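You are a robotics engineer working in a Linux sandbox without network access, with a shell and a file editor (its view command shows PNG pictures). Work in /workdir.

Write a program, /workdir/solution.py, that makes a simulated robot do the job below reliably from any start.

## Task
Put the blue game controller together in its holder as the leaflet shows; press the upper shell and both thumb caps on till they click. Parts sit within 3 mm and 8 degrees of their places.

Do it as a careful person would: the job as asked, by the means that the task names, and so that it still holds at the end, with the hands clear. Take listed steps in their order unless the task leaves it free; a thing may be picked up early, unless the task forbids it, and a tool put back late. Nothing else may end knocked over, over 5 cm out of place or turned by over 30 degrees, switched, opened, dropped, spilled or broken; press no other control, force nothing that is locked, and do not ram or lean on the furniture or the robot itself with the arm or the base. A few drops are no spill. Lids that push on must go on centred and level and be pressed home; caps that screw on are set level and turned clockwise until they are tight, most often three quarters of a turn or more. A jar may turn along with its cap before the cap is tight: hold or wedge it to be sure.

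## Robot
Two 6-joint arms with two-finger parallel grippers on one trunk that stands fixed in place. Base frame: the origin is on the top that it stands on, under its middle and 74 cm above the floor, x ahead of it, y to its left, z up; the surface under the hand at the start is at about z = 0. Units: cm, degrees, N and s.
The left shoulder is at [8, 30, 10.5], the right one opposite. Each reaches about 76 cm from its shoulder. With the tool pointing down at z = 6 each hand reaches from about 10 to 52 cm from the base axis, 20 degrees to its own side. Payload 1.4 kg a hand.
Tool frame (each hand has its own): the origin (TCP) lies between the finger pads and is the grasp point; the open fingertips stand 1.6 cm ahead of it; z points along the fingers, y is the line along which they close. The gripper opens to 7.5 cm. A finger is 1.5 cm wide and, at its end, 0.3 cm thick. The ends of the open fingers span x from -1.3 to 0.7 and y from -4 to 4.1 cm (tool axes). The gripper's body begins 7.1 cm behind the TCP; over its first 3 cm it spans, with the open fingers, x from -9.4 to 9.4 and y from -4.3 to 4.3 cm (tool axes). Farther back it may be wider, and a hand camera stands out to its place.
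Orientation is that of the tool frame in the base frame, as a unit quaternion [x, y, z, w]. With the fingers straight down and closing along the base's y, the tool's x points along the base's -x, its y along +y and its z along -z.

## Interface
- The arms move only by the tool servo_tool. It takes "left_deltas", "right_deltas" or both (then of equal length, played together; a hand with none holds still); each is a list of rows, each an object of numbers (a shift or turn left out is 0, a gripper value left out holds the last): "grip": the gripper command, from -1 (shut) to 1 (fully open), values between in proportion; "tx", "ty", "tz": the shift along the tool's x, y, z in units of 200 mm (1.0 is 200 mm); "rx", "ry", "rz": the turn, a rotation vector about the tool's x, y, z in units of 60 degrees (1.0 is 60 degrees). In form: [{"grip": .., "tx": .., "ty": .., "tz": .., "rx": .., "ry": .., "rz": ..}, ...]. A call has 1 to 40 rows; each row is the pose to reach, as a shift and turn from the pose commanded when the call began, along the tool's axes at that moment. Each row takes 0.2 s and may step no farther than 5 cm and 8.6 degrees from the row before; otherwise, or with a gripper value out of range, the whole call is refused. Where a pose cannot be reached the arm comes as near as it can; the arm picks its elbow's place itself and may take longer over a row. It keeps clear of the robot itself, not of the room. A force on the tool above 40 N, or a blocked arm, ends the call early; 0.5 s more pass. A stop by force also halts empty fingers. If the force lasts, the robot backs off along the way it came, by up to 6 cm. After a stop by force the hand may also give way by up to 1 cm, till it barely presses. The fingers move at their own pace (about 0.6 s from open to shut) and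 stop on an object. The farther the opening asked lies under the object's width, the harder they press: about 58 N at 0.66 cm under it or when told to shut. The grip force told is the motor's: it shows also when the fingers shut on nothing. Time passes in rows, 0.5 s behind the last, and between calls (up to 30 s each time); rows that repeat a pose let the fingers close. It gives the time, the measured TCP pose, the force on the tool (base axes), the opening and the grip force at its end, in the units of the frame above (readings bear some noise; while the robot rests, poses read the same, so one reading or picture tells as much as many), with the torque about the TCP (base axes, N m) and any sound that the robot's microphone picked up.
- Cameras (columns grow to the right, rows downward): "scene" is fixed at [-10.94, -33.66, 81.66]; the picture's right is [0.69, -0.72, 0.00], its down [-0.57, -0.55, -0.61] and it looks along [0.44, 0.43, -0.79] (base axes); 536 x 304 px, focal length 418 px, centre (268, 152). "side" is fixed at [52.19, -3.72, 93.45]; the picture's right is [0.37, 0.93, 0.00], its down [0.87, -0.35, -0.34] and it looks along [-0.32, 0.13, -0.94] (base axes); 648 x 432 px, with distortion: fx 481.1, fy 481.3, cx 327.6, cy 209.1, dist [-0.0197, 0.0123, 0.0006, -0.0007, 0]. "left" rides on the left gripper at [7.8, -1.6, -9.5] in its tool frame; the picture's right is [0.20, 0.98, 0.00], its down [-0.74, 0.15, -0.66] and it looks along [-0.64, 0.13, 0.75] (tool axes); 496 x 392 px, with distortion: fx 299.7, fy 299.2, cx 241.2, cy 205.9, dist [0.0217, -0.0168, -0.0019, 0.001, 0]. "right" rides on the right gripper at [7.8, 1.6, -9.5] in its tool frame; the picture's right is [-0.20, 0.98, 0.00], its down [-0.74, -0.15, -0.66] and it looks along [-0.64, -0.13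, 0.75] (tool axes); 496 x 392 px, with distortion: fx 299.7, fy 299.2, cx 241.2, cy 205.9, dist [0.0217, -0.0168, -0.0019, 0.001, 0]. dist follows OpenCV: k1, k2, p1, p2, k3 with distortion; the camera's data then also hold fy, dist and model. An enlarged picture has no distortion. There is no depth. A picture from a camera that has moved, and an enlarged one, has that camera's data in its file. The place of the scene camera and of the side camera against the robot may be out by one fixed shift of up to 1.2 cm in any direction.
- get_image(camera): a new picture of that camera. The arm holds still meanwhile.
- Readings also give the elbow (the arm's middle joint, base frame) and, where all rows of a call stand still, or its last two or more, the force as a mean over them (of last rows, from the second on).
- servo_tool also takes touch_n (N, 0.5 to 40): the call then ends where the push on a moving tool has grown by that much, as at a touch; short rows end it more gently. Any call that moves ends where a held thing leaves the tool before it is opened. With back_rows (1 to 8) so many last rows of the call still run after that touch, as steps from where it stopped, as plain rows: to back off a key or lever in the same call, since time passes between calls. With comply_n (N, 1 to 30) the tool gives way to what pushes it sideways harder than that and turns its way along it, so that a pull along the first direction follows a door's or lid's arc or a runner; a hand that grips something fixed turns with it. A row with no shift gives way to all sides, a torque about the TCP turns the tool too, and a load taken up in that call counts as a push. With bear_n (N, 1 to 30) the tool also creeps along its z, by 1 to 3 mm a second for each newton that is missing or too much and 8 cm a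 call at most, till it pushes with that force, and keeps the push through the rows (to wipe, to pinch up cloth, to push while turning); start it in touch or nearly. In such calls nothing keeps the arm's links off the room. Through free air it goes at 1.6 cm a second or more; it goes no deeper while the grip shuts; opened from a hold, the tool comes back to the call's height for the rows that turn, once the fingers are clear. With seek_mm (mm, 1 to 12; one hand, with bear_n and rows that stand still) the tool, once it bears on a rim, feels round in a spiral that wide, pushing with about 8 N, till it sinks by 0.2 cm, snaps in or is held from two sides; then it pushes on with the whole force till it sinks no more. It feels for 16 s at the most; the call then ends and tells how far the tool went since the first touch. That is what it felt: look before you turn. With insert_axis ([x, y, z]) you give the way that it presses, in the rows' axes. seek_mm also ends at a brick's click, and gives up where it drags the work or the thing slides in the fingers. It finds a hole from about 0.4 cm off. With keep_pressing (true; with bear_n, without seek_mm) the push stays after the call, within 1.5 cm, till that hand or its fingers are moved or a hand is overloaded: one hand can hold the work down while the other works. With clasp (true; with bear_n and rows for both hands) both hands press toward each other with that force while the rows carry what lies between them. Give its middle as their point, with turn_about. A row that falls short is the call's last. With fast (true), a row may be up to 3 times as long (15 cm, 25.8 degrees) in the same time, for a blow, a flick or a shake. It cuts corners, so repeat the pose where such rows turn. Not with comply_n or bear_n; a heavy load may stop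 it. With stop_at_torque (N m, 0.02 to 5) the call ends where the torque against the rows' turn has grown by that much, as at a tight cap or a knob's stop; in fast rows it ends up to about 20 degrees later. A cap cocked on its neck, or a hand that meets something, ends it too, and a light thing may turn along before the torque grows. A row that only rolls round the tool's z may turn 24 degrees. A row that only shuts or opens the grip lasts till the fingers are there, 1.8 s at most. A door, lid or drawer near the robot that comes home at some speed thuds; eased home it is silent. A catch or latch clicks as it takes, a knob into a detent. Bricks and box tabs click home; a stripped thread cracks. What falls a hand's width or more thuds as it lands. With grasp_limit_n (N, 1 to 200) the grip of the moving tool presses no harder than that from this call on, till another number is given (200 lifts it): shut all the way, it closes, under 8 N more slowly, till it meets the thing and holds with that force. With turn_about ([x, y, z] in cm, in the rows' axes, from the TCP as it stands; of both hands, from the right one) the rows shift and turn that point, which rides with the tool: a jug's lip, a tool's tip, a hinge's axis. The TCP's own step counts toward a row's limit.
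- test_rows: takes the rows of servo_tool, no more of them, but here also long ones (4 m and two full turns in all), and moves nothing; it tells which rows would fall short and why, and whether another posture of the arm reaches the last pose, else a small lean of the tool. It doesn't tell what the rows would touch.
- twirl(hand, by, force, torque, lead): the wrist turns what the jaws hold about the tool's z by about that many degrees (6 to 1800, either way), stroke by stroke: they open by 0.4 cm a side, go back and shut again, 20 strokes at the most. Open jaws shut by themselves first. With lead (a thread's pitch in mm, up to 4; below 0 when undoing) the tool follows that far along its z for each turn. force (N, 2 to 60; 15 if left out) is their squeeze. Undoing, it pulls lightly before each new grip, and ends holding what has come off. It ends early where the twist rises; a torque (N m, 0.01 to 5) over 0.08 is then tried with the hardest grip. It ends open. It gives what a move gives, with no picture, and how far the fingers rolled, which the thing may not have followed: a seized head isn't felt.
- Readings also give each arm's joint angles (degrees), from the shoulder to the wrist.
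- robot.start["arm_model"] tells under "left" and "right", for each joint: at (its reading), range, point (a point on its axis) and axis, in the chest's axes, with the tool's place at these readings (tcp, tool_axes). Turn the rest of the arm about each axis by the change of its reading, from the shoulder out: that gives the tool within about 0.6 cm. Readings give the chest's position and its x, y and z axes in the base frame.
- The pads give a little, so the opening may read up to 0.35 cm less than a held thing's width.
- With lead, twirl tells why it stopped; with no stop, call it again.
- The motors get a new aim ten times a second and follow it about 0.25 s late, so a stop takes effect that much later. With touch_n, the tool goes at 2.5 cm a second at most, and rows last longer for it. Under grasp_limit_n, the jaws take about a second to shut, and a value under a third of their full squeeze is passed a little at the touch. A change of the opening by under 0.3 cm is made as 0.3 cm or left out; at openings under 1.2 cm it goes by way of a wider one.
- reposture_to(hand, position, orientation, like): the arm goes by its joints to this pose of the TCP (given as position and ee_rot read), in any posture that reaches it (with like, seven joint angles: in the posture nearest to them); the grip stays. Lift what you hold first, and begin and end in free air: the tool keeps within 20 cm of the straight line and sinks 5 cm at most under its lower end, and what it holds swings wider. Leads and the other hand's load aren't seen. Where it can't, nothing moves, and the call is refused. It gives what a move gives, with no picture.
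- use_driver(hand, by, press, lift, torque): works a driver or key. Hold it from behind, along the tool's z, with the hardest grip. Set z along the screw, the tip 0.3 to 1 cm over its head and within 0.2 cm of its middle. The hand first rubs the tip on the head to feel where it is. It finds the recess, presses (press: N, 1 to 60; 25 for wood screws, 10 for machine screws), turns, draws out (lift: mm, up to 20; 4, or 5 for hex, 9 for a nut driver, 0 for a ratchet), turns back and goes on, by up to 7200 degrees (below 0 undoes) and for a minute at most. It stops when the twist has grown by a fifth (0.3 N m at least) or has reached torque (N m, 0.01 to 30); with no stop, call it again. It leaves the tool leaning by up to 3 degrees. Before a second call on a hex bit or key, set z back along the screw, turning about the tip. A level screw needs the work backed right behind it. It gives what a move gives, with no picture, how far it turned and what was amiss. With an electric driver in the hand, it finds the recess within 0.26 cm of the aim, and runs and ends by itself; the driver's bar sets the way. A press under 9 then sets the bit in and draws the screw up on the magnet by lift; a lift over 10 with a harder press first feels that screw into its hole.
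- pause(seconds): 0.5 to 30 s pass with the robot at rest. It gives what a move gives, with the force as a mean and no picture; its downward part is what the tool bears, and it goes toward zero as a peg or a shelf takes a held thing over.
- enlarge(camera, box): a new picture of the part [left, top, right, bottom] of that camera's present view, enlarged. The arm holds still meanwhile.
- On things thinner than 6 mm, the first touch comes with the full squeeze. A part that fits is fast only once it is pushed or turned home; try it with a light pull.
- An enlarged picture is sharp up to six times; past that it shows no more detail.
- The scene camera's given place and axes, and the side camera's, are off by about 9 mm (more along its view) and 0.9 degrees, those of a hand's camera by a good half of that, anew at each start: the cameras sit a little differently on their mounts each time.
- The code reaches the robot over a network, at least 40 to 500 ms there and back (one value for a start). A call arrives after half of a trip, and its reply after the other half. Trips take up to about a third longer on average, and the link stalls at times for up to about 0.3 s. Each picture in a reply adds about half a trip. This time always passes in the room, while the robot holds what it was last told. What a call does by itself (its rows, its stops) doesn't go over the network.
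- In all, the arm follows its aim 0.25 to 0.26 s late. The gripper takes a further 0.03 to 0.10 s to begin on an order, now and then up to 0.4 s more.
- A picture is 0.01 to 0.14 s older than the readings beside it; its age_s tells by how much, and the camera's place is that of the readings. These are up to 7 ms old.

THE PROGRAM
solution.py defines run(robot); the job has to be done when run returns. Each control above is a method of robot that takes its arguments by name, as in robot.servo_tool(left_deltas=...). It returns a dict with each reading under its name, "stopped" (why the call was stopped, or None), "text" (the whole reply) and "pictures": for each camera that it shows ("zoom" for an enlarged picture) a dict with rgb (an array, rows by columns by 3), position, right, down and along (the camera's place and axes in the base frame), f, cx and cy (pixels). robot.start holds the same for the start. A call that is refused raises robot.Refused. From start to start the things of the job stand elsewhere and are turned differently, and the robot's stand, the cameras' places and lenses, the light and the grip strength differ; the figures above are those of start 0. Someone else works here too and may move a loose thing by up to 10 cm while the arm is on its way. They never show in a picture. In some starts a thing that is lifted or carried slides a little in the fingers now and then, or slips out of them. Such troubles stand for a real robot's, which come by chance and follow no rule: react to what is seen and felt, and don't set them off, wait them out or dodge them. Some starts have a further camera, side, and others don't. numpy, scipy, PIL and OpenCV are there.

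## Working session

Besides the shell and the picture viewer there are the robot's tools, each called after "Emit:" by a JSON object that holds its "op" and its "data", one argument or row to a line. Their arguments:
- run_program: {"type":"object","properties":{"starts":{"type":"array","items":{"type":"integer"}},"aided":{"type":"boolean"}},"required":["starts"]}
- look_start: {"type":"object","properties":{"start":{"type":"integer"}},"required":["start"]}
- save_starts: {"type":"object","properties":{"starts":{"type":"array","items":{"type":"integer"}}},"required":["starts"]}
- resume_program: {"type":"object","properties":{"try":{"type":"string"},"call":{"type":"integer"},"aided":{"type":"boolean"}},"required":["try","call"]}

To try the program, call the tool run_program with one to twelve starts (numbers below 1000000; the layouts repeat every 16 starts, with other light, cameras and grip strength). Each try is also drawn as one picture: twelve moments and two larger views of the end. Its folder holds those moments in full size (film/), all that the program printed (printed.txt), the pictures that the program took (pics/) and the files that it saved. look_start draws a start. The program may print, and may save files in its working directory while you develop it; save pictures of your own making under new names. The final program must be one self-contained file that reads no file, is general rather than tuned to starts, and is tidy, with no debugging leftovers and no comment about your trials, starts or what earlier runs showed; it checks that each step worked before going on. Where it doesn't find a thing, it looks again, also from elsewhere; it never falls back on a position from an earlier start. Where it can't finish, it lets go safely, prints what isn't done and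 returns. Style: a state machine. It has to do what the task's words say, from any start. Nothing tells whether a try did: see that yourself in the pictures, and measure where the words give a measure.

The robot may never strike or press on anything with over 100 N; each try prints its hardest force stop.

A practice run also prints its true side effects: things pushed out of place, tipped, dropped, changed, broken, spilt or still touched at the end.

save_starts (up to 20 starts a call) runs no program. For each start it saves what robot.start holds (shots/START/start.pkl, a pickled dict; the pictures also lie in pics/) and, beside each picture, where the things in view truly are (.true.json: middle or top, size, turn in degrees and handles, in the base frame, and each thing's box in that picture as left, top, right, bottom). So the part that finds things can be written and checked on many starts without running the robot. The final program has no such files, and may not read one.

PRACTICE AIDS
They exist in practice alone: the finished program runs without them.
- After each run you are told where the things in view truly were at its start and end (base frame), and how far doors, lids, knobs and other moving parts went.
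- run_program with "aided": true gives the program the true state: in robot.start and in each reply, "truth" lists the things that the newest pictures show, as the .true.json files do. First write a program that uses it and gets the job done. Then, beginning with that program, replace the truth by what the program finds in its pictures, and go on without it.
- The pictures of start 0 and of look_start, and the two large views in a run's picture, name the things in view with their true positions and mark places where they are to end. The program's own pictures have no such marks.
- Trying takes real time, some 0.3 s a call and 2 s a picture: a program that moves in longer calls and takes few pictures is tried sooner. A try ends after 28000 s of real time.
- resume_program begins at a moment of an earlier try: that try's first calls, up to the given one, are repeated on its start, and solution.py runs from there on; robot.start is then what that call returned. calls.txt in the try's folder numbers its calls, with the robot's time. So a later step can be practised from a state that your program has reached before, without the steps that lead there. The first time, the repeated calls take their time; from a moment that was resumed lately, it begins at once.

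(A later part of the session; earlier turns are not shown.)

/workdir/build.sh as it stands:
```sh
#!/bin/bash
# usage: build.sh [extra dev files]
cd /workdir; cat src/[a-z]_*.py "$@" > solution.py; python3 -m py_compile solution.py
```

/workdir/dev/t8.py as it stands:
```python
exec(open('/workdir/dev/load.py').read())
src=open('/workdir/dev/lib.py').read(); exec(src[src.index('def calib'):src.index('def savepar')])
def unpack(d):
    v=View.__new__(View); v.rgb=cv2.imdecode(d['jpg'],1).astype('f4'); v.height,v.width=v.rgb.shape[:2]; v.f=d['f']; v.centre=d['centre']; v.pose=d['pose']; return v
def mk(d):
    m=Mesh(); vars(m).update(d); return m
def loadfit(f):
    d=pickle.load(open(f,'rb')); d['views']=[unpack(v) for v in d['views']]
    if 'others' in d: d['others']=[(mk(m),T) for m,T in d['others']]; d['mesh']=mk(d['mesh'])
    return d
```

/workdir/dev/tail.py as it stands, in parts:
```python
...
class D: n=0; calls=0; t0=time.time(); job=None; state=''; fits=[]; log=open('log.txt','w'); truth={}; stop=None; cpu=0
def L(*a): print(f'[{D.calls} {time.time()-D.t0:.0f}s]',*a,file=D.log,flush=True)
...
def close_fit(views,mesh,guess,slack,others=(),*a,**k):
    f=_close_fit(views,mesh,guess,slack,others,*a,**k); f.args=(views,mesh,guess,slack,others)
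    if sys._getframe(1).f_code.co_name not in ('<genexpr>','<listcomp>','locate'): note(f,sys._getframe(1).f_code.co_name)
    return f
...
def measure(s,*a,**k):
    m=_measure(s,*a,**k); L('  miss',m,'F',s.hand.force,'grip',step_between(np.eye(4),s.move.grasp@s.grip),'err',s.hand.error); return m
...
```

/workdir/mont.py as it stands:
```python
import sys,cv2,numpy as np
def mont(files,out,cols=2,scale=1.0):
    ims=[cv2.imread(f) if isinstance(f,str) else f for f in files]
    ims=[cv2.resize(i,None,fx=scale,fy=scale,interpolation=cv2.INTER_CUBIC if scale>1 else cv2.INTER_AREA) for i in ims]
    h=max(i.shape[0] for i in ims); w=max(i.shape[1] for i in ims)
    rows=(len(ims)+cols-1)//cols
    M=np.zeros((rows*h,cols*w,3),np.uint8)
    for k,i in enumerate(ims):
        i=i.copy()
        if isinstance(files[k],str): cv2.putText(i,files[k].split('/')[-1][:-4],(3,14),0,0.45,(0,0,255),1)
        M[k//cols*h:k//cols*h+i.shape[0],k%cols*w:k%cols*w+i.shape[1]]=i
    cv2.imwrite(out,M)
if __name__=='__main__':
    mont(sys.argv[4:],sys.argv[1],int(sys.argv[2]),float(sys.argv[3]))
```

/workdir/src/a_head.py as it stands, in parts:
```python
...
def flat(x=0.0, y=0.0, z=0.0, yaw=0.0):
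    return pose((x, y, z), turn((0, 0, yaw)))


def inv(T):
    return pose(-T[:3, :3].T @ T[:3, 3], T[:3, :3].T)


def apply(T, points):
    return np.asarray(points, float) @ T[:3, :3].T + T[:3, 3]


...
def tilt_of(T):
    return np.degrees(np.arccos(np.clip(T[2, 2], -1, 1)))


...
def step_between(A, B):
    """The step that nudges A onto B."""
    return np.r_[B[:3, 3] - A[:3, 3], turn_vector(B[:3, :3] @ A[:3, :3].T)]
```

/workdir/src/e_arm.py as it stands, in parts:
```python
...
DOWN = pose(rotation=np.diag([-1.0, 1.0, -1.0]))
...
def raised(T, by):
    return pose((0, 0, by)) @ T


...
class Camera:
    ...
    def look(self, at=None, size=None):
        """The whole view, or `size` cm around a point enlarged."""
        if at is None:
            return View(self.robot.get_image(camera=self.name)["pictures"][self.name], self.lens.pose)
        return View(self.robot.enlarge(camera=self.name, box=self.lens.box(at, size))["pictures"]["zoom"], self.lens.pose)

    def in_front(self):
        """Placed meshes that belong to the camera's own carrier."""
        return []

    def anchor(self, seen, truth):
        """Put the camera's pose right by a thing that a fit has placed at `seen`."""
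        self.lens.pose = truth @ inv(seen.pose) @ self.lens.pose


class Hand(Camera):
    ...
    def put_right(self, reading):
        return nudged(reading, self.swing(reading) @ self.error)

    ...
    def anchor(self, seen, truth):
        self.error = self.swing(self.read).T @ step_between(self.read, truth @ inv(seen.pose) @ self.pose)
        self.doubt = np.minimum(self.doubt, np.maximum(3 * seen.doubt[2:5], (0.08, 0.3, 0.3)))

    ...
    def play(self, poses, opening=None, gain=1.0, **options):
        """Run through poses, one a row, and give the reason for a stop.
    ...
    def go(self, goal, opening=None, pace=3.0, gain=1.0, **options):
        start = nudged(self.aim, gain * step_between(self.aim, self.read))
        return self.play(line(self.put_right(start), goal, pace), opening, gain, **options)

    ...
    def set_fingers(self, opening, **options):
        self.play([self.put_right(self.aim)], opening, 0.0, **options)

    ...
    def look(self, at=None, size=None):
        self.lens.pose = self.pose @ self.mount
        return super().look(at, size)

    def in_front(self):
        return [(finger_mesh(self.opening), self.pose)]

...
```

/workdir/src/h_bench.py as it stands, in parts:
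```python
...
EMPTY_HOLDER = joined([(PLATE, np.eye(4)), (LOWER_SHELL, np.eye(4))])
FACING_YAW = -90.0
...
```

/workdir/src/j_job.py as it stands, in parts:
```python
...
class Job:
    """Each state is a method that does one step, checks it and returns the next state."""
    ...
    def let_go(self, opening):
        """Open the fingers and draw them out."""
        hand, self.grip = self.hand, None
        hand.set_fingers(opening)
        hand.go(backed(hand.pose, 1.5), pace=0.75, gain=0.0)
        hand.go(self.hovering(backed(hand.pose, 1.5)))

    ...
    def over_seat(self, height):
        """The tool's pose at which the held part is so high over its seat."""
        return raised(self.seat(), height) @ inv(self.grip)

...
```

```bash
cd /workdir && ./lg 018 'measure ass' 200
```

```text
[373 9s] pose [23.81 8.04 2.29] aim [23.75 8.07 2.35] F [-0.2 -0.1 0.3] planned [23.75 8.07 2.35]
[374 9s] #1 fit_held key row score 0.60 n 461 at [23.81 8.03 0.04] yaw -89.3 tilt 0.5 moved [-0.02 0.01 -0.03 -0.05 0.13 -0.48] 
[374 9s] grip [-0.01 0.04 0.1 -0.05 -0.09 -0.33]
[375 11s] 4.9
[376 12s] #2 fit_held key row score 0.56 n 459 at [23.79 8.08 6.02] yaw -89.4 tilt 0.3 moved [ 0.01 0.01 -0.01 0.24 -0.26 0.12] 
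[376 12s] grip [-0.02 0.05 0.08 0.21 0.15 -0.22]
[376 12s] == carry key row (robot 3s)
[380 16s] #3 fit_held key row score 0.54 n 372 at [40.13 17.2 6.15] yaw -90.6 tilt 0.2 moved [ 0.01 0. -0.01 0.06 -0.07 0.07] 
[380 17s] miss [ 0.28 0.11 4. -0.25 -0.17 0.24] F [-3.7 1.3 -1.2] grip [-0.02 0.06 0.07 0.28 0.21 -0.14]
[380 17s] == insert key row (robot 7s)
[384 21s] #5 fit_held key row score 0.47 n 380 at [39.86 17.07 3.12] yaw -90.7 tilt 3.7 moved [-0.12 -0.01 0.04 -0.04 3.78 -0.06] 
[384 21s] miss [-0.23 -0.02 0.56 0.04 4.34 -0.16] F [ 3.7 -0.6 1. ] grip [-0.02 -0.06 0.11 -3.5 0.13 -0.19]
[387 24s] #7 fit_held key row score 0.49 n 370 at [40.01 17.23 2.65] yaw -90.3 tilt 3.4 moved [ 0.13 0.01 -0.03 0.3 -3.66 0.22] 
[387 25s] miss [ 0.13 0.09 0.45 0.33 -3.64 0.18] F [-4.1 1.4 -0.7] grip [-0.03 0.06 0.07 0.16 0.47 0.03]
[390 27s] #9 fit_held key row score 0.54 n 369 at [39.93 17.15 3.12] yaw -90.3 tilt 0.5 moved [-0.01 -0. 0.01 -0.02 0.13 -0. ] 
[390 28s] miss [-0.01 -0.17 0.68 0.53 -0.09 0.05] F [-1.8 0.5 -0.5] grip [-0.03 0.05 0.08 0.03 0.44 0.02]
[393 31s] #11 fit_held key row score 0.57 n 370 at [39.79 17.13 2.75] yaw -90.5 tilt 0.7 moved [-0.01 -0. 0.01 0.05 0.16 0.04] 
[393 31s] miss [-0.2 -0.04 0.45 0.22 0.17 0.09] F [ 2.1 -0.7 1. ] grip [-0.03 0.04 0.09 -0.13 0.49 0.07]
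[397 38s] #13 fit_held key row score 0.43 n 366 at [40.04 17.14 2.56] yaw -90.4 tilt 1.1 moved [ 0.03 0.01 -0.01 0.19 -0.65 0.06] 
[397 38s] miss [ 0.11 0.01 0.24 0.24 -0.89 0.29] F [-0.4 -0.4 2.1] grip [-0.03 0.07 0.08 0.51 0.68 0.12]
[397 38s] == release key row (robot 26s)
[401 45s] == inspect key row (robot 32s)
[404 47s] #15 inspect assembly score 0.55 n 1384 at [36.67 17.22 0.02] yaw -90.6 tilt 0.1 moved [ 0.01 0.02 0.02 0.11 -0.09 -0.1 ] 
[404 47s] #16 inspect key row score 0.57 n 298 at [39.93 17.15 2.54] yaw -91.0 tilt 2.7 moved [-0.01 -0.02 0.19 -2.65 -0.44 -0.43] 
[404 47s] truth [39.9, 17.0, 3.4] -90.0 3 [2.4, 4.4]
[404 47s] == next_part key row (robot 34s)
[404 47s] == plan cross key (robot 34s)
[404 47s] move left cross key cost 2.6 {'yaw': 90, 'width': 2.2, 'tip': 0.8, 'middle': (0.0, 0.0)} open 3.8000000000000003 tool yaw -56 tilt 0 from [14.67 1.49 0. ] spot None
[404 47s] == approach cross key (robot 34s)
[407 50s] #17 locate cross key score 0.49 n 268 at [14.88 1.77 0.58] yaw -145.6 tilt 0.1 moved [-0.16 0.21 0.58 -0.06 -0.01 -7.43] left
[408 51s] == grasp cross key (robot 38s)
[410 52s] #19 grasp cross key score 0.39 n 551 at [14.92 1.74 -0.03] yaw -145.6 tilt 0.3 moved [ 0.04 -0.03 -0.03 -0.27 -0.01 -0.02] 
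[412 54s] #20 grasp cross key score 0.34 n 526 at [15.03 1.75 -0.12] yaw -145.5 tilt 0.1 moved [ 0.11 -0.02 -0.12 -0.13 0.06 0.07] 
[414 55s] #21 grasp cross key score 0.29 n 520 at [15.06 1.73 -0.08] yaw -145.4 tilt 0.0 moved [ 0.02 -0.03 -0.08 -0. -0. 0.13] 
[417 57s] #22 fit_held cross key score 0.24 n 499 at [14.66 2.03 0.44] yaw -147.7 tilt 5.2 moved [-0.39 0.28 0.61 2.42 4.49 -2.29] 
[418 58s] == carry cross key (robot 44s)
[422 62s] #23 fit_held cross key score 0.25 n 391 at [37.49 17.16 6.39] yaw -88.1 tilt 2.2 moved [ 0.02 0.1 -0.03 2.55 0.06 2.4 ] 
[422 62s] miss [-0.28 -0.02 4.41 1.69 -0.7 2.52] F [-0.9 0.3 -0.2] grip [ 0.06 -0.39 0.53 -4.47 0.18 -0.12]
[422 62s] == insert cross key (robot 48s)
[426 67s] #25 fit_held cross key score 0.30 n 394 at [37.88 17.18 3. ] yaw -90.6 tilt 1.6 moved [ 0.08 0.01 -0.02 -0.02 -1.59 -0.14] 
[426 67s] miss [ 0.2 -0.05 0.66 -0.1 -1.32 -0.24] F [ 4.2 -2. 2.8] grip [ 0.06 -0.31 0.49 -2.89 0.17 -0.26]
[429 71s] #27 fit_held cross key score 0.27 n 400 at [37.7 17.06 3.08] yaw -91.3 tilt 1.4 moved [-0.08 -0.06 0.08 -1.31 0.01 -0.72] 
[429 71s] miss [ 0.05 -0.09 0.75 -1.31 -0.62 -0.76] F [-5.4 0.1 -1. ] grip [ 0.12 -0.38 0.58 -2.89 -1.16 -0.94]
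[432 75s] #29 fit_held cross key score 0.27 n 395 at [37.72 17.21 3.13] yaw -90.5 tilt 0.2 moved [ 0.01 0. -0.01 0.2 0.18 -0.16] 
[432 76s] miss [ 0.05 0.02 0.75 -0.37 0.14 0.18] F [-1. 0.3 2.6] grip [ 0.12 -0.37 0.57 -3.07 -0.96 -1.1 ]
[436 82s] #31 fit_held cross key score 0.27 n 407 at [37.73 17.16 3.11] yaw -90.3 tilt 0.8 moved [-0.01 -0.01 0.02 -0.04 -0.29 0.16] 
[436 82s] miss [ 0.03 0.02 0.77 -0.57 -0.59 0.31] F [ 3.1 -1.2 7.7] grip [ 0.12 -0.39 0.6 -2.77 -0.99 -0.94]
[440 88s] #33 fit_held cross key score 0.35 n 398 at [37.46 17.29 3.1 ] yaw -89.1 tilt 2.2 moved [-0.01 0.08 0. 2.45 0.6 1.52] 
[440 88s] miss [-0.24 0.09 0.76 2.1 0.66 1.41] F [ 1.8 -0.7 8.3] grip [ 0.04 -0.4 0.6 -3.38 1.5 0.52]
[444 95s] #35 fit_held cross key score 0.30 n 398 at [37.6 17.19 3.1 ] yaw -91.6 tilt 2.4 moved [ 0.05 -0.07 -0.02 -2.32 -1.32 -1.1 ] 
[444 95s] miss [-0.13 0.02 0.74 -1.91 -1.1 -1.12] F [ 4.6 -1.2 9.3] grip [ 0.1 -0.35 0.57 -2.05 -0.84 -0.54]
[448 101s] #37 fit_held cross key score 0.30 n 396 at [37.56 17.18 3.09] yaw -90.3 tilt 0.8 moved [ 0.01 0.03 -0.02 0.68 0.26 0.41] 
[448 101s] miss [-0.1 0.02 0.74 -0.12 0.71 0.56] F [ 1.6 -0.4 8.8] grip [ 0.08 -0.34 0.56 -2.31 -0.15 -0.13]
[452 108s] #39 fit_held cross key score 0.31 n 400 at [37.61 17.18 3.07] yaw -90.2 tilt 0.8 moved [-0. 0.01 -0.01 0.5 0.26 0.01] 
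[452 108s] miss [-0.1 0.03 0.72 0.23 0.73 0.28] F [2.5 0.8 9.6] grip [ 0.06 -0.35 0.55 -2.58 0.35 -0.12]
[456 114s] #41 fit_held cross key score 0.33 n 392 at [37.62 17.32 3.11] yaw -90.2 tilt 1.8 moved [-0.04 0.03 0.02 1. 0.5 0.49] 
[456 115s] miss [-0.11 0.06 0.75 1.15 1.42 0.18] F [ 3.2 -1.3 9.1] grip [ 0.03 -0.38 0.57 -3.09 1.35 0.37]
[460 121s] #43 fit_held cross key score 0.31 n 399 at [37.61 17.14 3.08] yaw -92.1 tilt 2.5 moved [ 0.04 -0.08 -0.02 -2.75 -0.72 -1.37] 
[460 121s] miss [-0.08 -0.02 0.73 -2.37 -0.15 -1.6 ] F [ 2.6 -1.1 9.1] grip [ 0.11 -0.34 0.55 -2.33 -1.41 -0.96]
[464 127s] #45 fit_held cross key score 0.31 n 402 at [37.59 17.12 3.1 ] yaw -90.1 tilt 0.7 moved [-0.01 0.02 0. 0.8 0.09 0.53] 
[464 128s] miss [-0.07 -0.03 0.74 0.05 0.65 0.67] F [1.6 1.2 7.3] grip [ 0.09 -0.35 0.55 -2.42 -0.61 -0.44]
[464 128s] PRINT cross key: it doesn't go into its seat
[464 128s] == recover cross key (robot 107s)
[464 128s] END
```

```bash
cd /workdir && F=runs/018_start14/f; python3 mont.py /tmp/m.png 3 1.0 $F/001*.jpg $F/005*.jpg $F/013*.jpg $F/016*.jpg $F/017*.jpg $F/019*.jpg $F/021*.jpg $F/022*.jpg $F/033*.jpg
```

```text
(no output)
```

View /tmp/m.png

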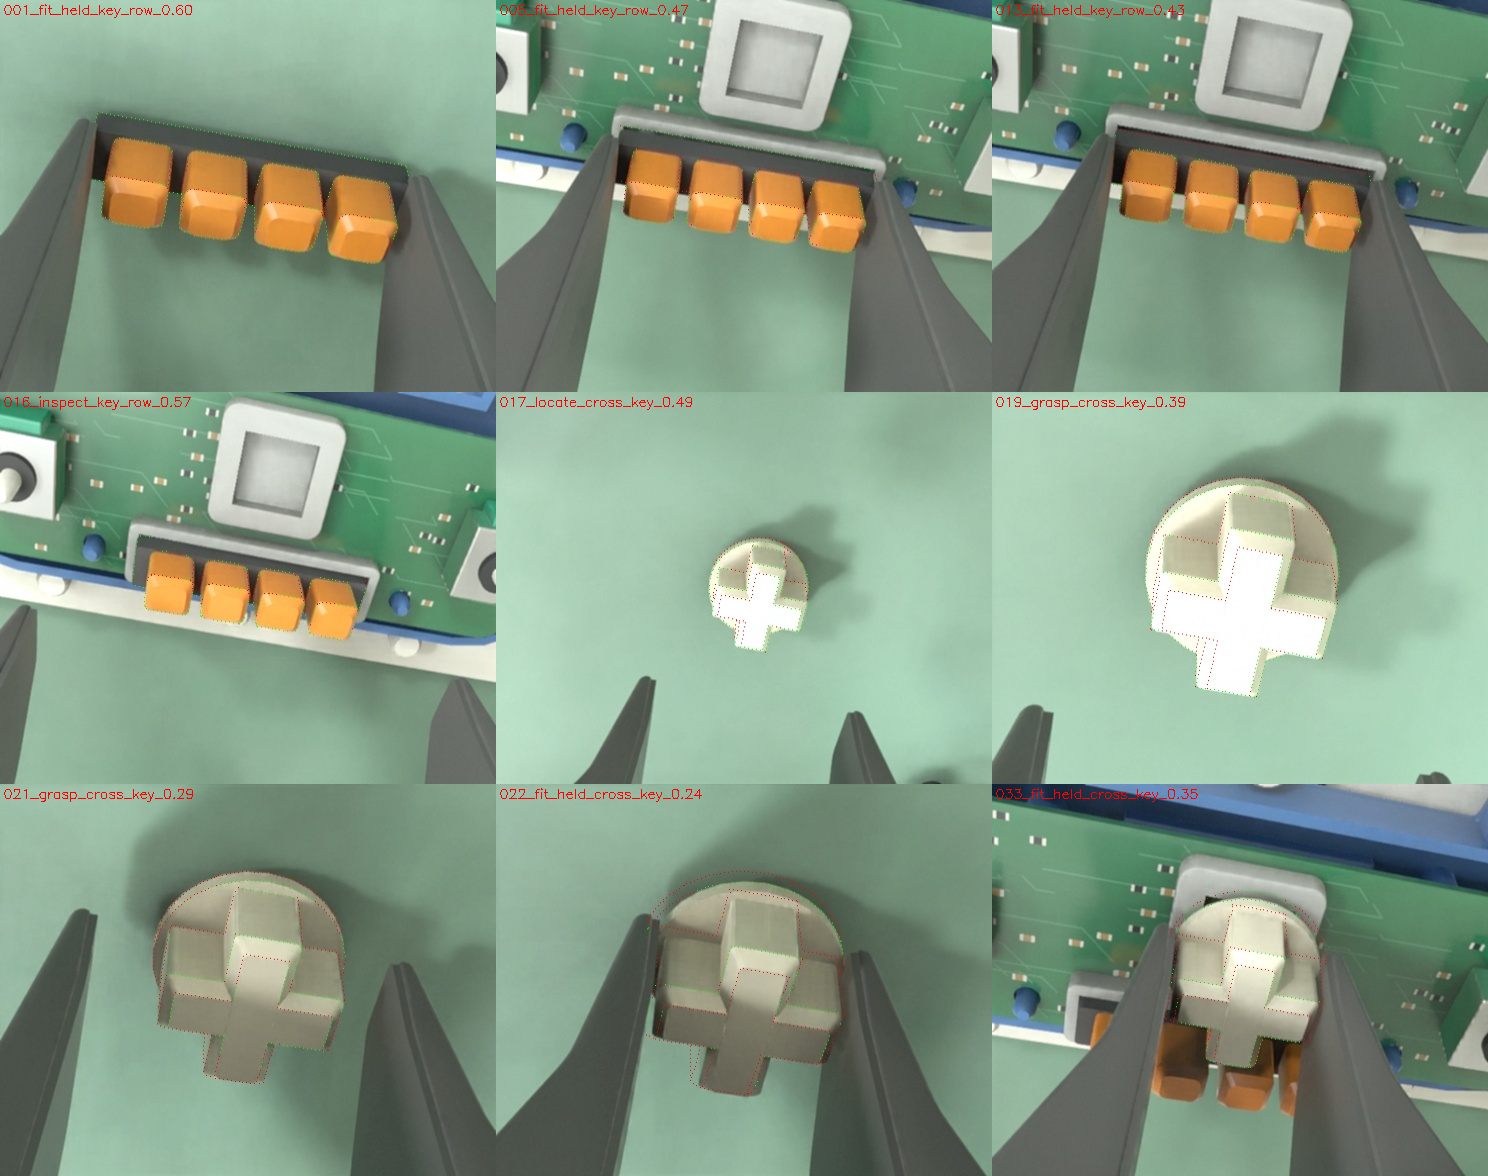

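```bash
cd /workdir
cat > dev/r.py <<'EOF'
RESUME=('/workdir/runs/018_start14',464,'exp')
def exp(s):
    h=s.hand
    h.go(s.over_seat(0.85),gain=0.0)
    s.measure()
    t=h.reply['clock']
    h.play([h.put_right(h.aim)]*2,gain=0.0,bear_n=6,seek_mm=5); L(h.reply['text'],h.reply['clock']-t)
    s.measure()
    h.go(raised(h.pose,0.1),gain=0.0)
    s.let_go(2.9)
    return s.inspect
Job.exp=exp
D.stop=lambda s,n: n in ('recover','press','insert')
EOF
./build.sh dev/tail.py dev/r.py
```

```text
(no output)
```

Emit:
{"op": "resume_program", "data": {
  "try": "018_start14",
  "call": 464,
  "aided": true
}}

```text
start 14: the program ran to its end; ended at 532 s after 13 calls; force stops 0; side effects: none; picture: runs/019_start14/film.png
truly, at the start (base frame, cm): red rumble motor middle [23.6, 7.5, 1.2], turned 67.0 degrees; yellow rumble motor middle [28.5, 33.9, 1.2], turned -85.0 degrees; battery pack middle [17.2, 17.7, 0.6], turned -85.0 degrees; controller board middle [37.7, 30.8, 1.1], turned -180.0 degrees; cross key middle [14.5, 1.6, 0.9], turned -145.0 degrees; orange key row middle [45.6, 7.5, 0.9], turned 1.0 degrees; upper controller shell middle [38.6, -7.8, 1.0], turned 89.0 degrees; thumb cap middle [29.3, -4.7, 0.9], turned 112.0 degrees; thumb cap middle [23.9, 0.6, 0.9], turned -120.0 degrees; keypad board middle [47.0, -30.0, 2.4], turned -90.0 degrees; key switch middle [33.2, -30.5, 0.8], turned -90.0 degrees; long board rest middle [47.0, -30.0, 0.7], turned -90.0 degrees; key switch middle [32.8, -25.5, 0.8], turned -90.0 degrees; small board rest middle [46.5, 36.0, 0.7], turned -90.0 degrees; key switch middle [33.2, -20.5, 0.8], turned -90.0 degrees; lower controller shell middle [36.8, 17.0, 1.7], turned -90.0 degrees
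truly, at the end (base frame, cm): red rumble motor middle [34.3, 22.9, 2.1], turned 111.0 degrees; yellow rumble motor middle [34.3, 11.0, 2.1], turned -115.0 degrees; controller board middle [38.5, 16.9, 3.2], turned -89.0 degrees; cross key middle [37.7, 16.9, 3.4], turned -84.0 degrees; orange key row middle [39.9, 16.9, 3.2], turned -89.0 degrees; upper controller shell middle [38.6, -7.8, 1.0], turned 89.0 degrees; thumb cap middle [29.3, -4.7, 0.9], turned 112.0 degrees; thumb cap middle [23.9, 0.6, 0.9], turned -120.0 degrees; lower controller shell middle [36.7, 16.9, 1.7], turned -90.0 degrees; keypad board middle [47.0, -30.0, 2.4], turned -90.0 degrees; key switch middle [33.2, -30.5, 0.8], turned -90.0 degrees; long board rest middle [47.0, -30.0, 0.7], turned -90.0 degrees; key switch middle [32.8, -25.5, 0.8], turned -90.0 degrees; key switch middle [33.2, -20.5, 0.8], turned -90.0 degrees; key switch middle [27.0, -30.5, 0.8], turned -90.0 degrees; key switch middle [27.4, -25.5, 0.8], turned -90.0 degrees
cross key: it isn't in its place
```

```bash
cd /workdir && ./lg 019 'measure ass' 300
```

```text
[467 90s] #1 fit_held cross key score 0.28 n 405 at [37.6 17.08 3.29] yaw -89.5 tilt 1.8 moved [-0.05 0.04 0.04 1.63 0.37 0.84] 
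[467 91s] miss [-0.06 -0.09 0.87 1.7 0.81 1.18] F [-4.8 1.9 -1.2] grip [ 0.05 -0.39 0.6 -2.8 1.03 0.38]
[468 114s] SAYS ['the left tool went since the first touch: [-0.03, -0.05, -0.04]']
[468 114s] clock: 523.7
left_position: [38.18, 16.85, 4.69]
left_ee_rot: [0.026, 0.999, 0.026, 0.027]
left_ft_force: [3.4, 0.9, 8.7]
left_mean force: [-0.15, 0.52, 7.77]
left_ft_torque: [-0.04, -0.03, -0.02]
left_width: 2.39
left_grip_force: 28.9
left_joint angles: [21.7, 25.8, 0.0, 90.3, 62.0, 93.8, 18.6]
left_elbow: [18.49, 25.01, 34.3]
right_position: [39.72, -29.68, 12.11]
right_ee_rot: [0.0, 1.0, 0.002, -0.015]
right_ft_force: [0.2, -0.9, -0.8]
right_mean force: [0.04, -0.04, -0.05]
right_ft_torque: [-0.02, 0.02, -0.01]
right_width: 7.49
right_grip_force: 0.0
right_joint angles: [0.4, 26.3, 0.0, 73.4, 82.0, 89.8, 0.4]
right_elbow: [19.7, -29.91, 34.2]
left joints allow a turn about the tool's z of: [140.0, -100.0]
the left tool went since the first touch: [-0.03, -0.05, -0.04]
chest position: [-0.0, 0.01, 10.5]
chest axes: [[1.0, 0.0, 0.0001], [0.0, 1.0, 0.0], [-0.0001, 0.0, 1.0]] 19.300000000000068
[470 116s] #3 fit_held cross key score 0.26 n 395 at [37.85 16.88 3.04] yaw -90.4 tilt 2.5 moved [ 0.05 -0.05 -0.03 -2.1 -0.62 -0.87] 
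[470 116s] miss [ 0.13 -0.14 0.73 0.62 -2.61 -0.2 ] F [3.4 0.9 8.7] grip [ 0.1 -0.34 0.56 -2.15 -1.12 -0.35]
[474 126s] == inspect cross key (robot 38s)
[477 128s] #5 inspect assembly score 0.46 n 977 at [36.7 17.18 0.05] yaw -89.7 tilt 0.8 moved [ 0.04 -0.02 0.05 -0.05 -0.77 0.87] 
[477 128s] #6 inspect cross key score 0.35 n 396 at [37.58 17.18 2.99] yaw -85.4 tilt 10.0 moved [ -0.11 -0.01 0.63 -0.38 -10.01 5.17] 
[477 128s] PRINT cross key: it isn't in its place
[477 128s] == recover cross key (robot 39s)
[477 128s] END
```

```bash
cd /workdir && grep -h "miss\|== \(ins\|rel\)\|inspect" runs/012*/log.txt runs/015*/log.txt runs/016*/log.txt | sed 's/  */ /g' | cut -c1-170 | grep -v "assembly" | tail -75; python3 mont.py /tmp/m.png 2 1.0 runs/019*/f/00[36]*.jpg runs/016*/f/007*.jpg runs/016*/f/016*.jpg
```

```text
[118 140s] miss [ 0.08 -0.05 0.28 -0.26 -0.5 -0.11] F [ 2.8 -1.2 3.6] grip [ 0.01 0.01 0.11 1.21 -0.59 0.14] err [-0.03 0.06 0.19 -0.81 -1.57 2.76]
[124 147s] miss [ 0.12 -0.04 0.91 0.16 -0.32 -0.1 ] F [-0.3 -0.3 -2. ] grip [ 0. 0.01 0.12 1.57 -0.27 0.15] err [ 0.1 0.07 0.13 -0.94 -1.52 2.43]
[130 154s] miss [-0.04 0.05 0.94 -0.05 0.03 0.23] F [-2.2 0.5 -1.2] grip [ 0. 0.01 0.12 1.63 -0.3 0.15] err [ 0.12 0.13 0.18 -0.88 -1.56 2.53]
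[136 160s] miss [-0.05 0.05 0.85 0.19 0.21 0.04] F [-0.6 0. -1.3] grip [-0. 0.01 0.12 1.56 -0.15 0.15] err [ 0.12 0.14 0.16 -0.9 -1.56 2.57]
[142 166s] miss [-0.03 -0. 0.92 -0.06 -0.03 -0.02] F [ 0. -0.1 -0.8] grip [-0. 0.01 0.12 1.62 -0.24 0.15] err [ 0.11 0.12 0.15 -0.85 -1.51 2.5 ]
[145 170s] miss [ 0.1 -0.02 0.32 -0.23 -0.54 0.13] F [-0.6 0.5 0.6] grip [ 0. 0.01 0.12 1.47 -0.26 0.15] err [ 0.02 0.07 0.17 -0.87 -1.59 2.66]
[151 176s] miss [ 0.19 -0.02 0.95 -0.05 -0.07 0.11] F [ 3.2 -0.6 1. ] grip [ 0. 0.01 0.12 1.62 -0.25 0.15] err [ 0.05 0.16 0.15 -0.96 -1.44 2.52]
[157 181s] miss [ 0.01 -0.06 1.01 -0.03 -0.28 -0.1 ] F [-1.5 0.3 -0.6] grip [-0. 0.01 0.12 1.62 -0.21 0.15] err [ 0.09 0.18 0.15 -0.95 -1.55 2.77]
[163 187s] miss [-0.01 -0.04 0.91 0.12 0.16 -0.21] F [ 2.9 -1.8 -0.2] grip [-0. 0.01 0.12 1.63 -0.19 0.15] err [ 0.07 0.04 0.17 -0.96 -1.43 2.44]
[169 193s] miss [ 0.05 0.05 0.9 -0.03 -0.13 0.08] F [ 2.8 -1. 1.2] grip [-0. 0.01 0.12 1.58 -0.11 0.15] err [ 0.05 0.14 0.16 -0.86 -1.41 2.38]
[175 200s] miss [ 0.08 -0.04 0.98 -0.36 -0.02 0.05] F [-0.3 -0.5 0. ] grip [-0. 0.01 0.12 1.58 -0.19 0.15] err [ 0.1 0.12 0.17 -0.88 -1.41 2.46]
[178 204s] miss [-0.01 0.04 0.02 0.44 0.19 0.13] F [0.5 0.4 1.3] grip [-0.01 -0.01 0.13 1.15 -0.01 0.15] err [ 0.05 0.13 0.21 -0.92 -1.55 2.54]
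[178 204s] == release red motor (robot 167s)
[182 208s] == inspect red motor (robot 171s)
[185 211s] #105 inspect red motor score 0.67 n 244 at [34.33 23.16 0.97] yaw -90.5 tilt 1.0 moved [-0.03 0.02 0.07 0.33 -0.89 -0. ] 
[206 229s] miss [-0.42 0.02 4.63 0.28 -1.27 -0.09] F [ 0.8 0.2 -0.5] grip [-0.02 0.01 -0.15 0.9 -0.04 0.08] err [-0.35 -0.25 0.08 -0.71 -1.26 2.05]
[206 229s] == insert yellow motor (robot 190s)
[212 235s] miss [ 0.07 0.1 0.87 -0.16 0.82 0.27] F [ 3.6 -1.8 0. ] grip [-0.02 -0.04 -0.11 0.23 -0.06 0.08] err [-0.28 -0.09 0.04 -0.66 -1.33 2.29]
[218 242s] miss [-0.17 -0.04 0.98 0.04 0.16 -0.12] F [-0.9 -0.4 -0.5] grip [-0.03 -0.04 -0.1 0.18 0.06 0.08] err [-0.33 -0.15 0.08 -0.78 -1.24 2.14]
[224 248s] miss [ 0.02 0.07 0.86 0.17 -0.28 0.17] F [-0.9 1.1 0.6] grip [-0.03 -0.04 -0.11 0.25 0.05 0.08] err [-0.31 -0.1 0.09 -0.61 -1.41 2.32]
[230 255s] miss [-0.13 0.05 0.73 -0.18 0.12 -0.17] F [ 3.2 -2.3 0.5] grip [-0.02 -0.03 -0.11 0.34 -0.16 0.08] err [-0.34 -0.13 0.07 -0.6 -1.18 2.09]
[236 261s] miss [-0. 0.08 0.83 0.45 0.06 -0.08] F [-3.7 2.7 -1. ] grip [-0.03 -0.04 -0.1 0.23 0.23 0.08] err [-0.31 -0.24 0.09 -0.6 -1.41 2.07]
[239 266s] miss [-0.01 -0.06 -0.02 -1.22 -0.58 0.03] F [ 0.6 -0.1 2.8] grip [ 0.01 -0. -0.14 0.7 -0.86 0.08] err [-0.34 -0.06 0.13 -0.69 -1.28 2.29]
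[239 266s] == release yellow motor (robot 224s)
[243 271s] == inspect yellow motor (robot 229s)
[246 273s] #127 inspect yellow motor score 0.68 n 235 at [34.25 11.31 0.96] yaw -90.5 tilt 1.4 moved [ 0. 0.01 0.06 -0.48 -1.31 -0. ] 
[267 292s] miss [ 0.37 -0.02 4.79 -0.5 -0.17 -0.11] F [-0.3 -0.2 -0.1] grip [-0. -0.08 0.03 0.04 0.29 0.46] err [-0.03 -0.1 0.2 -0.99 -1.31 2.1 ]
[267 292s] == insert battery (robot 248s)
[273 300s] miss [-0.03 0.21 0.57 0.36 0.17 0.27] F [ 6.1 -2. 1.2] grip [-0.01 -0.08 0.02 -0.2 0.37 0.5 ] err [-0.07 0.13 0.17 -1. -1.35 2.32]
[279 306s] miss [-0.02 -0.18 0.72 0.06 -0.27 -0.23] F [-0.2 0.4 -1.2] grip [-0.01 -0.08 0.02 -0.2 0.44 0.53] err [-0.06 -0.04 0.18 -0.88 -1.41 2.12]
[285 312s] miss [ 0.07 0.02 0.64 0.02 0.18 -0.17] F [ 4.5 -0.9 0.5] grip [-0.01 -0.08 0.01 -0.26 0.46 0.55] err [-0.07 -0.05 0.18 -0.86 -1.34 1.95]
[291 318s] miss [-0. 0.04 0.56 -0.06 -0.34 0.48] F [-3.8 0.7 -2.1] grip [-0.01 -0.08 0.02 -0.19 0.4 0.49] err [-0.06 0.01 0.21 -0.94 -1.49 2.19]
[297 325s] miss [-0.04 0.04 0.56 0.07 0.18 -0.05] F [ 5. -2.5 -0.2] grip [-0.01 -0.08 0.02 -0.2 0.4 0.49] err [-0.1 -0.03 0.16 -0.85 -1.39 2.01]
[300 329s] miss [ 0.07 -0.02 0.27 -0.25 0.08 -0.19] F [0. 0.4 2.4] grip [-0. -0.1 0.04 -0.35 0.17 0.36] err [-0.08 0.05 0.2 -0.92 -1.44 2.23]
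[306 335s] miss [ 0.13 0.01 0.64 0.36 -0.22 0.17] F [ 0.1 0.1 -0.4] grip [-0.01 -0.08 0.01 -0.18 0.4 0.49] err [-0.05 0.09 0.2 -0.98 -1.49 2.34]
[312 341s] miss [-0.07 -0.05 0.7 -0.04 0.05 -0.22] F [-4.2 3.1 -1.1] grip [-0.01 -0.08 0.02 -0.2 0.39 0.48] err [-0.04 0.09 0.2 -1.03 -1.49 2.31]
[318 346s] miss [-0.01 -0.05 0.63 0.27 -0.13 -0.14] F [-0.9 0.4 -0.3] grip [-0.01 -0.08 0.02 -0.18 0.43 0.5 ] err [-0.06 0.12 0.22 -0.98 -1.51 2.37]
[324 352s] miss [-0.05 -0.13 0.65 -0.02 0.05 -0.15] F [-0.5 0.2 0.8] grip [-0.01 -0.08 0.02 -0.19 0.4 0.47] err [-0.08 -0.09 0.22 -0.92 -1.44 1.93]
[330 358s] miss [ 0.09 0.09 0.67 0.03 -0.06 0.44] F [-1.8 -0.3 -0.1] grip [-0.01 -0.07 0.01 -0.12 0.46 0.5 ] err [-0.06 0.01 0.18 -0.91 -1.47 2.14]
[333 362s] miss [ 0.13 0.06 0.25 -0.11 -0.26 0.46] F [1.1 0.3 1.9] grip [-0.01 -0.08 0.02 -0.17 0.44 0.49] err [-0.1 0.09 0.22 -0.95 -1.39 2.29]
[339 369s] miss [ 0.08 -0.12 0.69 0.05 -0.13 0.18] F [-0.6 0.8 -0.2] grip [-0.01 -0.08 0.01 -0.14 0.44 0.49] err [-0.03 0.04 0.19 -0.88 -1.44 2.35]
[345 374s] miss [-0.02 -0.06 0.57 -0.03 0.03 -0.12] F [ 1.9 -0.9 0.6] grip [-0.01 -0.08 0.02 -0.25 0.35 0.45] err [-0.07 -0. 0.19 -0.9 -1.39 2.32]
[351 380s] miss [ 0.04 -0.05 0.7 0.02 -0.17 -0.17] F [-0.4 0. -1.1] grip [-0.01 -0.08 0.01 -0.15 0.43 0.48] err [-0.05 -0.03 0.19 -0.9 -1.48 2.24]
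[357 386s] miss [-0.06 0.05 0.68 0.04 0.09 -0.29] F [-0.9 0.5 -0.2] grip [-0.01 -0.08 0.02 -0.18 0.39 0.45] err [-0.05 -0.04 0.18 -0.95 -1.49 2.27]
[363 392s] miss [ 0.1 -0.02 0.72 0.03 -0.14 0.03] F [ 1.3 -0.4 0.4] grip [-0.01 -0.07 0.01 -0.14 0.44 0.48] err [-0.05 -0.05 0.17 -0.91 -1.45 2.21]
[366 396s] miss [-0. 0.02 0.27 -0.2 0.03 0.02] F [ 0.7 -1.1 2.5] grip [-0. -0.1 0.04 -0.3 0.23 0.37] err [-0.07 0.01 0.2 -0.96 -1.34 2.32]
[372 403s] miss [ 0.04 0.08 0.5 0.2 -0.16 0.19] F [ 1.1 0. -0.3] grip [-0.01 -0.08 0.02 -0.14 0.4 0.45] err [-0.04 0.04 0.18 -0.95 -1.37 2.4 ]
[378 409s] miss [ 0.08 0.02 0.75 0.2 -0.25 -0.01] F [ 3.9 -1.5 -0.5] grip [-0.01 -0.08 0.01 -0.15 0.4 0.46] err [-0.02 0.05 0.17 -0.92 -1.47 2.43]
[384 415s] miss [-0.08 0.01 0.53 0.09 0.21 0.05] F [ 3.3 -1.4 -0.3] grip [-0.01 -0.08 0.02 -0.24 0.37 0.44] err [-0.04 -0.05 0.16 -0.9 -1.43 2.27]
[387 418s] miss [-0.02 0. 0.66 0.08 0.03 0.03] F [ 0.8 -0.4 -0.6] grip [-0.01 -0.08 0.01 -0.19 0.39 0.45] err [-0.03 -0.05 0.19 -0.82 -1.41 2.25]
[390 422s] miss [ 0.07 -0.03 0.25 -0.07 -0.43 0.04] F [ 3.8 -3. 1.7] grip [-0.01 -0.08 0.02 -0.16 0.42 0.46] err [-0.08 -0.08 0.23 -0.93 -1.29 2.23]
[396 428s] miss [ 0.07 0.11 0.58 0.23 -0.01 0.24] F [-6. 2.8 -0.3] grip [-0.01 -0.07 0.01 -0.14 0.48 0.48] err [ 0.01 0.01 0.21 -1.07 -1.5 2.42]
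[402 435s] miss [-0.12 -0.01 0.55 0.12 0.12 -0.03] F [-1.4 0.1 -1.2] grip [-0.01 -0.08 0.02 -0.23 0.39 0.44] err [-0. -0.09 0.17 -0.9 -1.39 2.3 ]
[408 440s] miss [-0.09 -0.03 0.6 -0.41 0.03 -0.01] F [-3.2 0.8 -1.4] grip [-0.01 -0.09 0.02 -0.2 0.33 0.4 ] err [-0.05 -0.07 0.19 -0.89 -1.45 2.14]
[414 446s] miss [-0.02 0.07 0.6 0.13 0.14 0.16] F [-4. 0.1 -2.4] grip [-0.01 -0.08 0.01 -0.2 0.44 0.47] err [ 0.01 -0.1 0.19 -0.92 -1.46 2.24]
[420 453s] miss [ 0.08 0.03 0.85 -0.02 -0.2 0.09] F [-5.6 1.2 -1.7] grip [-0.01 -0.08 0.02 -0.14 0.44 0.45] err [ 0.01 -0.09 0.2 -0.94 -1.52 2.31]
[423 457s] miss [ 0. 0. 0.28 -0.55 -0. -0.11] F [ 1.7 -0.7 2.7] grip [-0. -0.1 0.04 -0.3 0.17 0.32] err [-0.01 -0.04 0.22 -0.92 -1.36 2.23]
[267 149s] == insert battery (robot 0s)
[267 0s] == insert battery (robot 0s)
[271 4s] miss [ 0.06 0.18 0.66 -0.18 0.56 -0.09] F [-1.5 0.2 1.4] grip [-0.01 -0.08 0.01 -0.4 0.37 0.5 ] err [-0.07 0.08 0.21 -0.97 -1.36 2.2 ]
[274 8s] miss [ 0.05 0.16 0.57 0.53 -0.1 -0.05] F [ 5.7 -1.4 0.7] grip [-0.01 -0.08 0.02 -0.34 0.44 0.53] err [-0.11 0.07 0.17 -0.74 -1.45 2.19]
[277 11s] miss [0.02 0.06 0.57 0.33 0.17 0.26] F [-0.6 -0.2 -0.6] grip [-0.01 -0.08 0.02 -0.51 0.46 0.55] err [-0.06 0.07 0.19 -0.94 -1.54 2.13]
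[281 15s] miss [0. 0.04 0.25 0.11 0.09 0.38] F [2.8 0.3 5.2] grip [-0.01 -0.09 0.03 -0.57 0.31 0.48] err [-0.06 0.09 0.24 -0.97 -1.34 2.44]
[281 15s] == release battery (robot 13s)
[285 19s] == inspect battery (robot 17s)
[288 22s] #10 inspect battery score 0.76 n 421 at [38.46 17.15 0.96] yaw -90.5 tilt 0.3 moved [-0. -0.03 0.06 -0.26 0.21 0.07] 
[309 43s] miss [-0.01 0.12 3.26 0.73 0.14 0.27] F [-2.5 2.1 -1.4] grip [-0. -0.17 -0.15 0.25 -0.52 0.09] err [-0.01 0.02 0.18 -0.87 -1.64 2.71]
[309 43s] == insert board (robot 38s)
[313 47s] miss [-0.02 -0.12 0.9 0.02 -0.13 -0.26] F [ 2.2 0.1 -0.1] grip [-0. -0.18 -0.14 0.2 -0.58 0.05] err [-0.06 -0.08 0.15 -0.75 -1.56 2.46]
[316 51s] miss [-0.04 -0.08 0.85 -0. -0.1 -0.44] F [-0.1 -0.1 1.6] grip [ 0. -0.18 -0.13 0.17 -0.6 0.05] err [-0.05 -0.05 0.19 -0.82 -1.7 2.63]
[319 54s] miss [-0.01 0. 0.84 0.03 -0.12 -0.43] F [ 0.4 -0.2 -0.9] grip [ 0. -0.17 -0.14 0.2 -0.55 0.08] err [-0.05 -0.11 0.18 -0.84 -1.69 2.5 ]
[323 59s] miss [-0.06 0.05 0.04 -0.08 -0.04 0.02] F [ 0. -0.8 3.5] grip [-0. -0.18 -0.13 0.53 -0.43 0.07] err [-0.02 -0.1 0.22 -0.8 -1.48 2.27]
[323 59s] == release board (robot 52s)
[327 64s] == inspect board (robot 56s)
[330 66s] #28 inspect board score 0.59 n 687 at [38.44 17.22 2.13] yaw -90.6 tilt 0.4 moved [-0.05 0.04 0.03 0.05 -0.36 -0.1 ] 
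```

View /tmp/m.png

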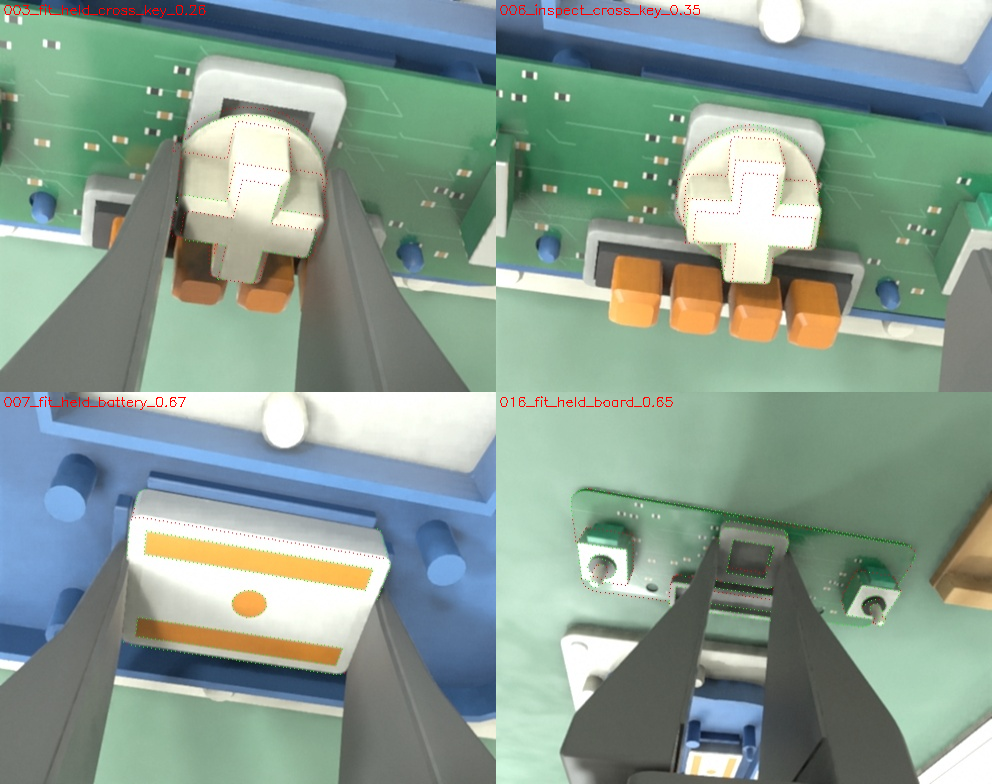

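```bash
cd /workdir && cat > dev/r.py <<'EOF'
def exp(s):
    h=s.hand; b=s.bench
    def tool(z,y=1.8): return b.holder@flat(0,y,z+1.6,-FACING_YAW)@DOWN
    def see(tag):
        f=close_fit([h.look(),h.look(apply(b.holder,(0,1,1)),10)],EMPTY_HOLDER,b.holder,(1,1,*h.doubt,3),h.in_front()); h.anchor(f,b.holder)
        L(tag,'tips',apply(inv(b.holder)@h.pose,[(0.7,0,1.6),(-0.44,0,1.6)]),'tilt',180-tilt_of(h.pose),'F',h.force,'w',h.opening)
    L('mount',step_between(h.arm.camera,h.mount))
    h.go(tool(3.5),2.0); see('hover'); h.go(tool(1.8)); see('hover')
    for z in (0.7,0.2):
        h.go(tool(z),pace=0.3,gain=0.0); see('down')
    h.go(tool(1.8),gain=0.0); h.set_fingers(0); 
    h.go(tool(0.2),pace=0.3,gain=0.0); see('shut')
    h.go(tool(3.5),gain=0.0)
Job.survey=exp
EOF
./build.sh dev/tail.py dev/r.py
```

```text
(no output)
```

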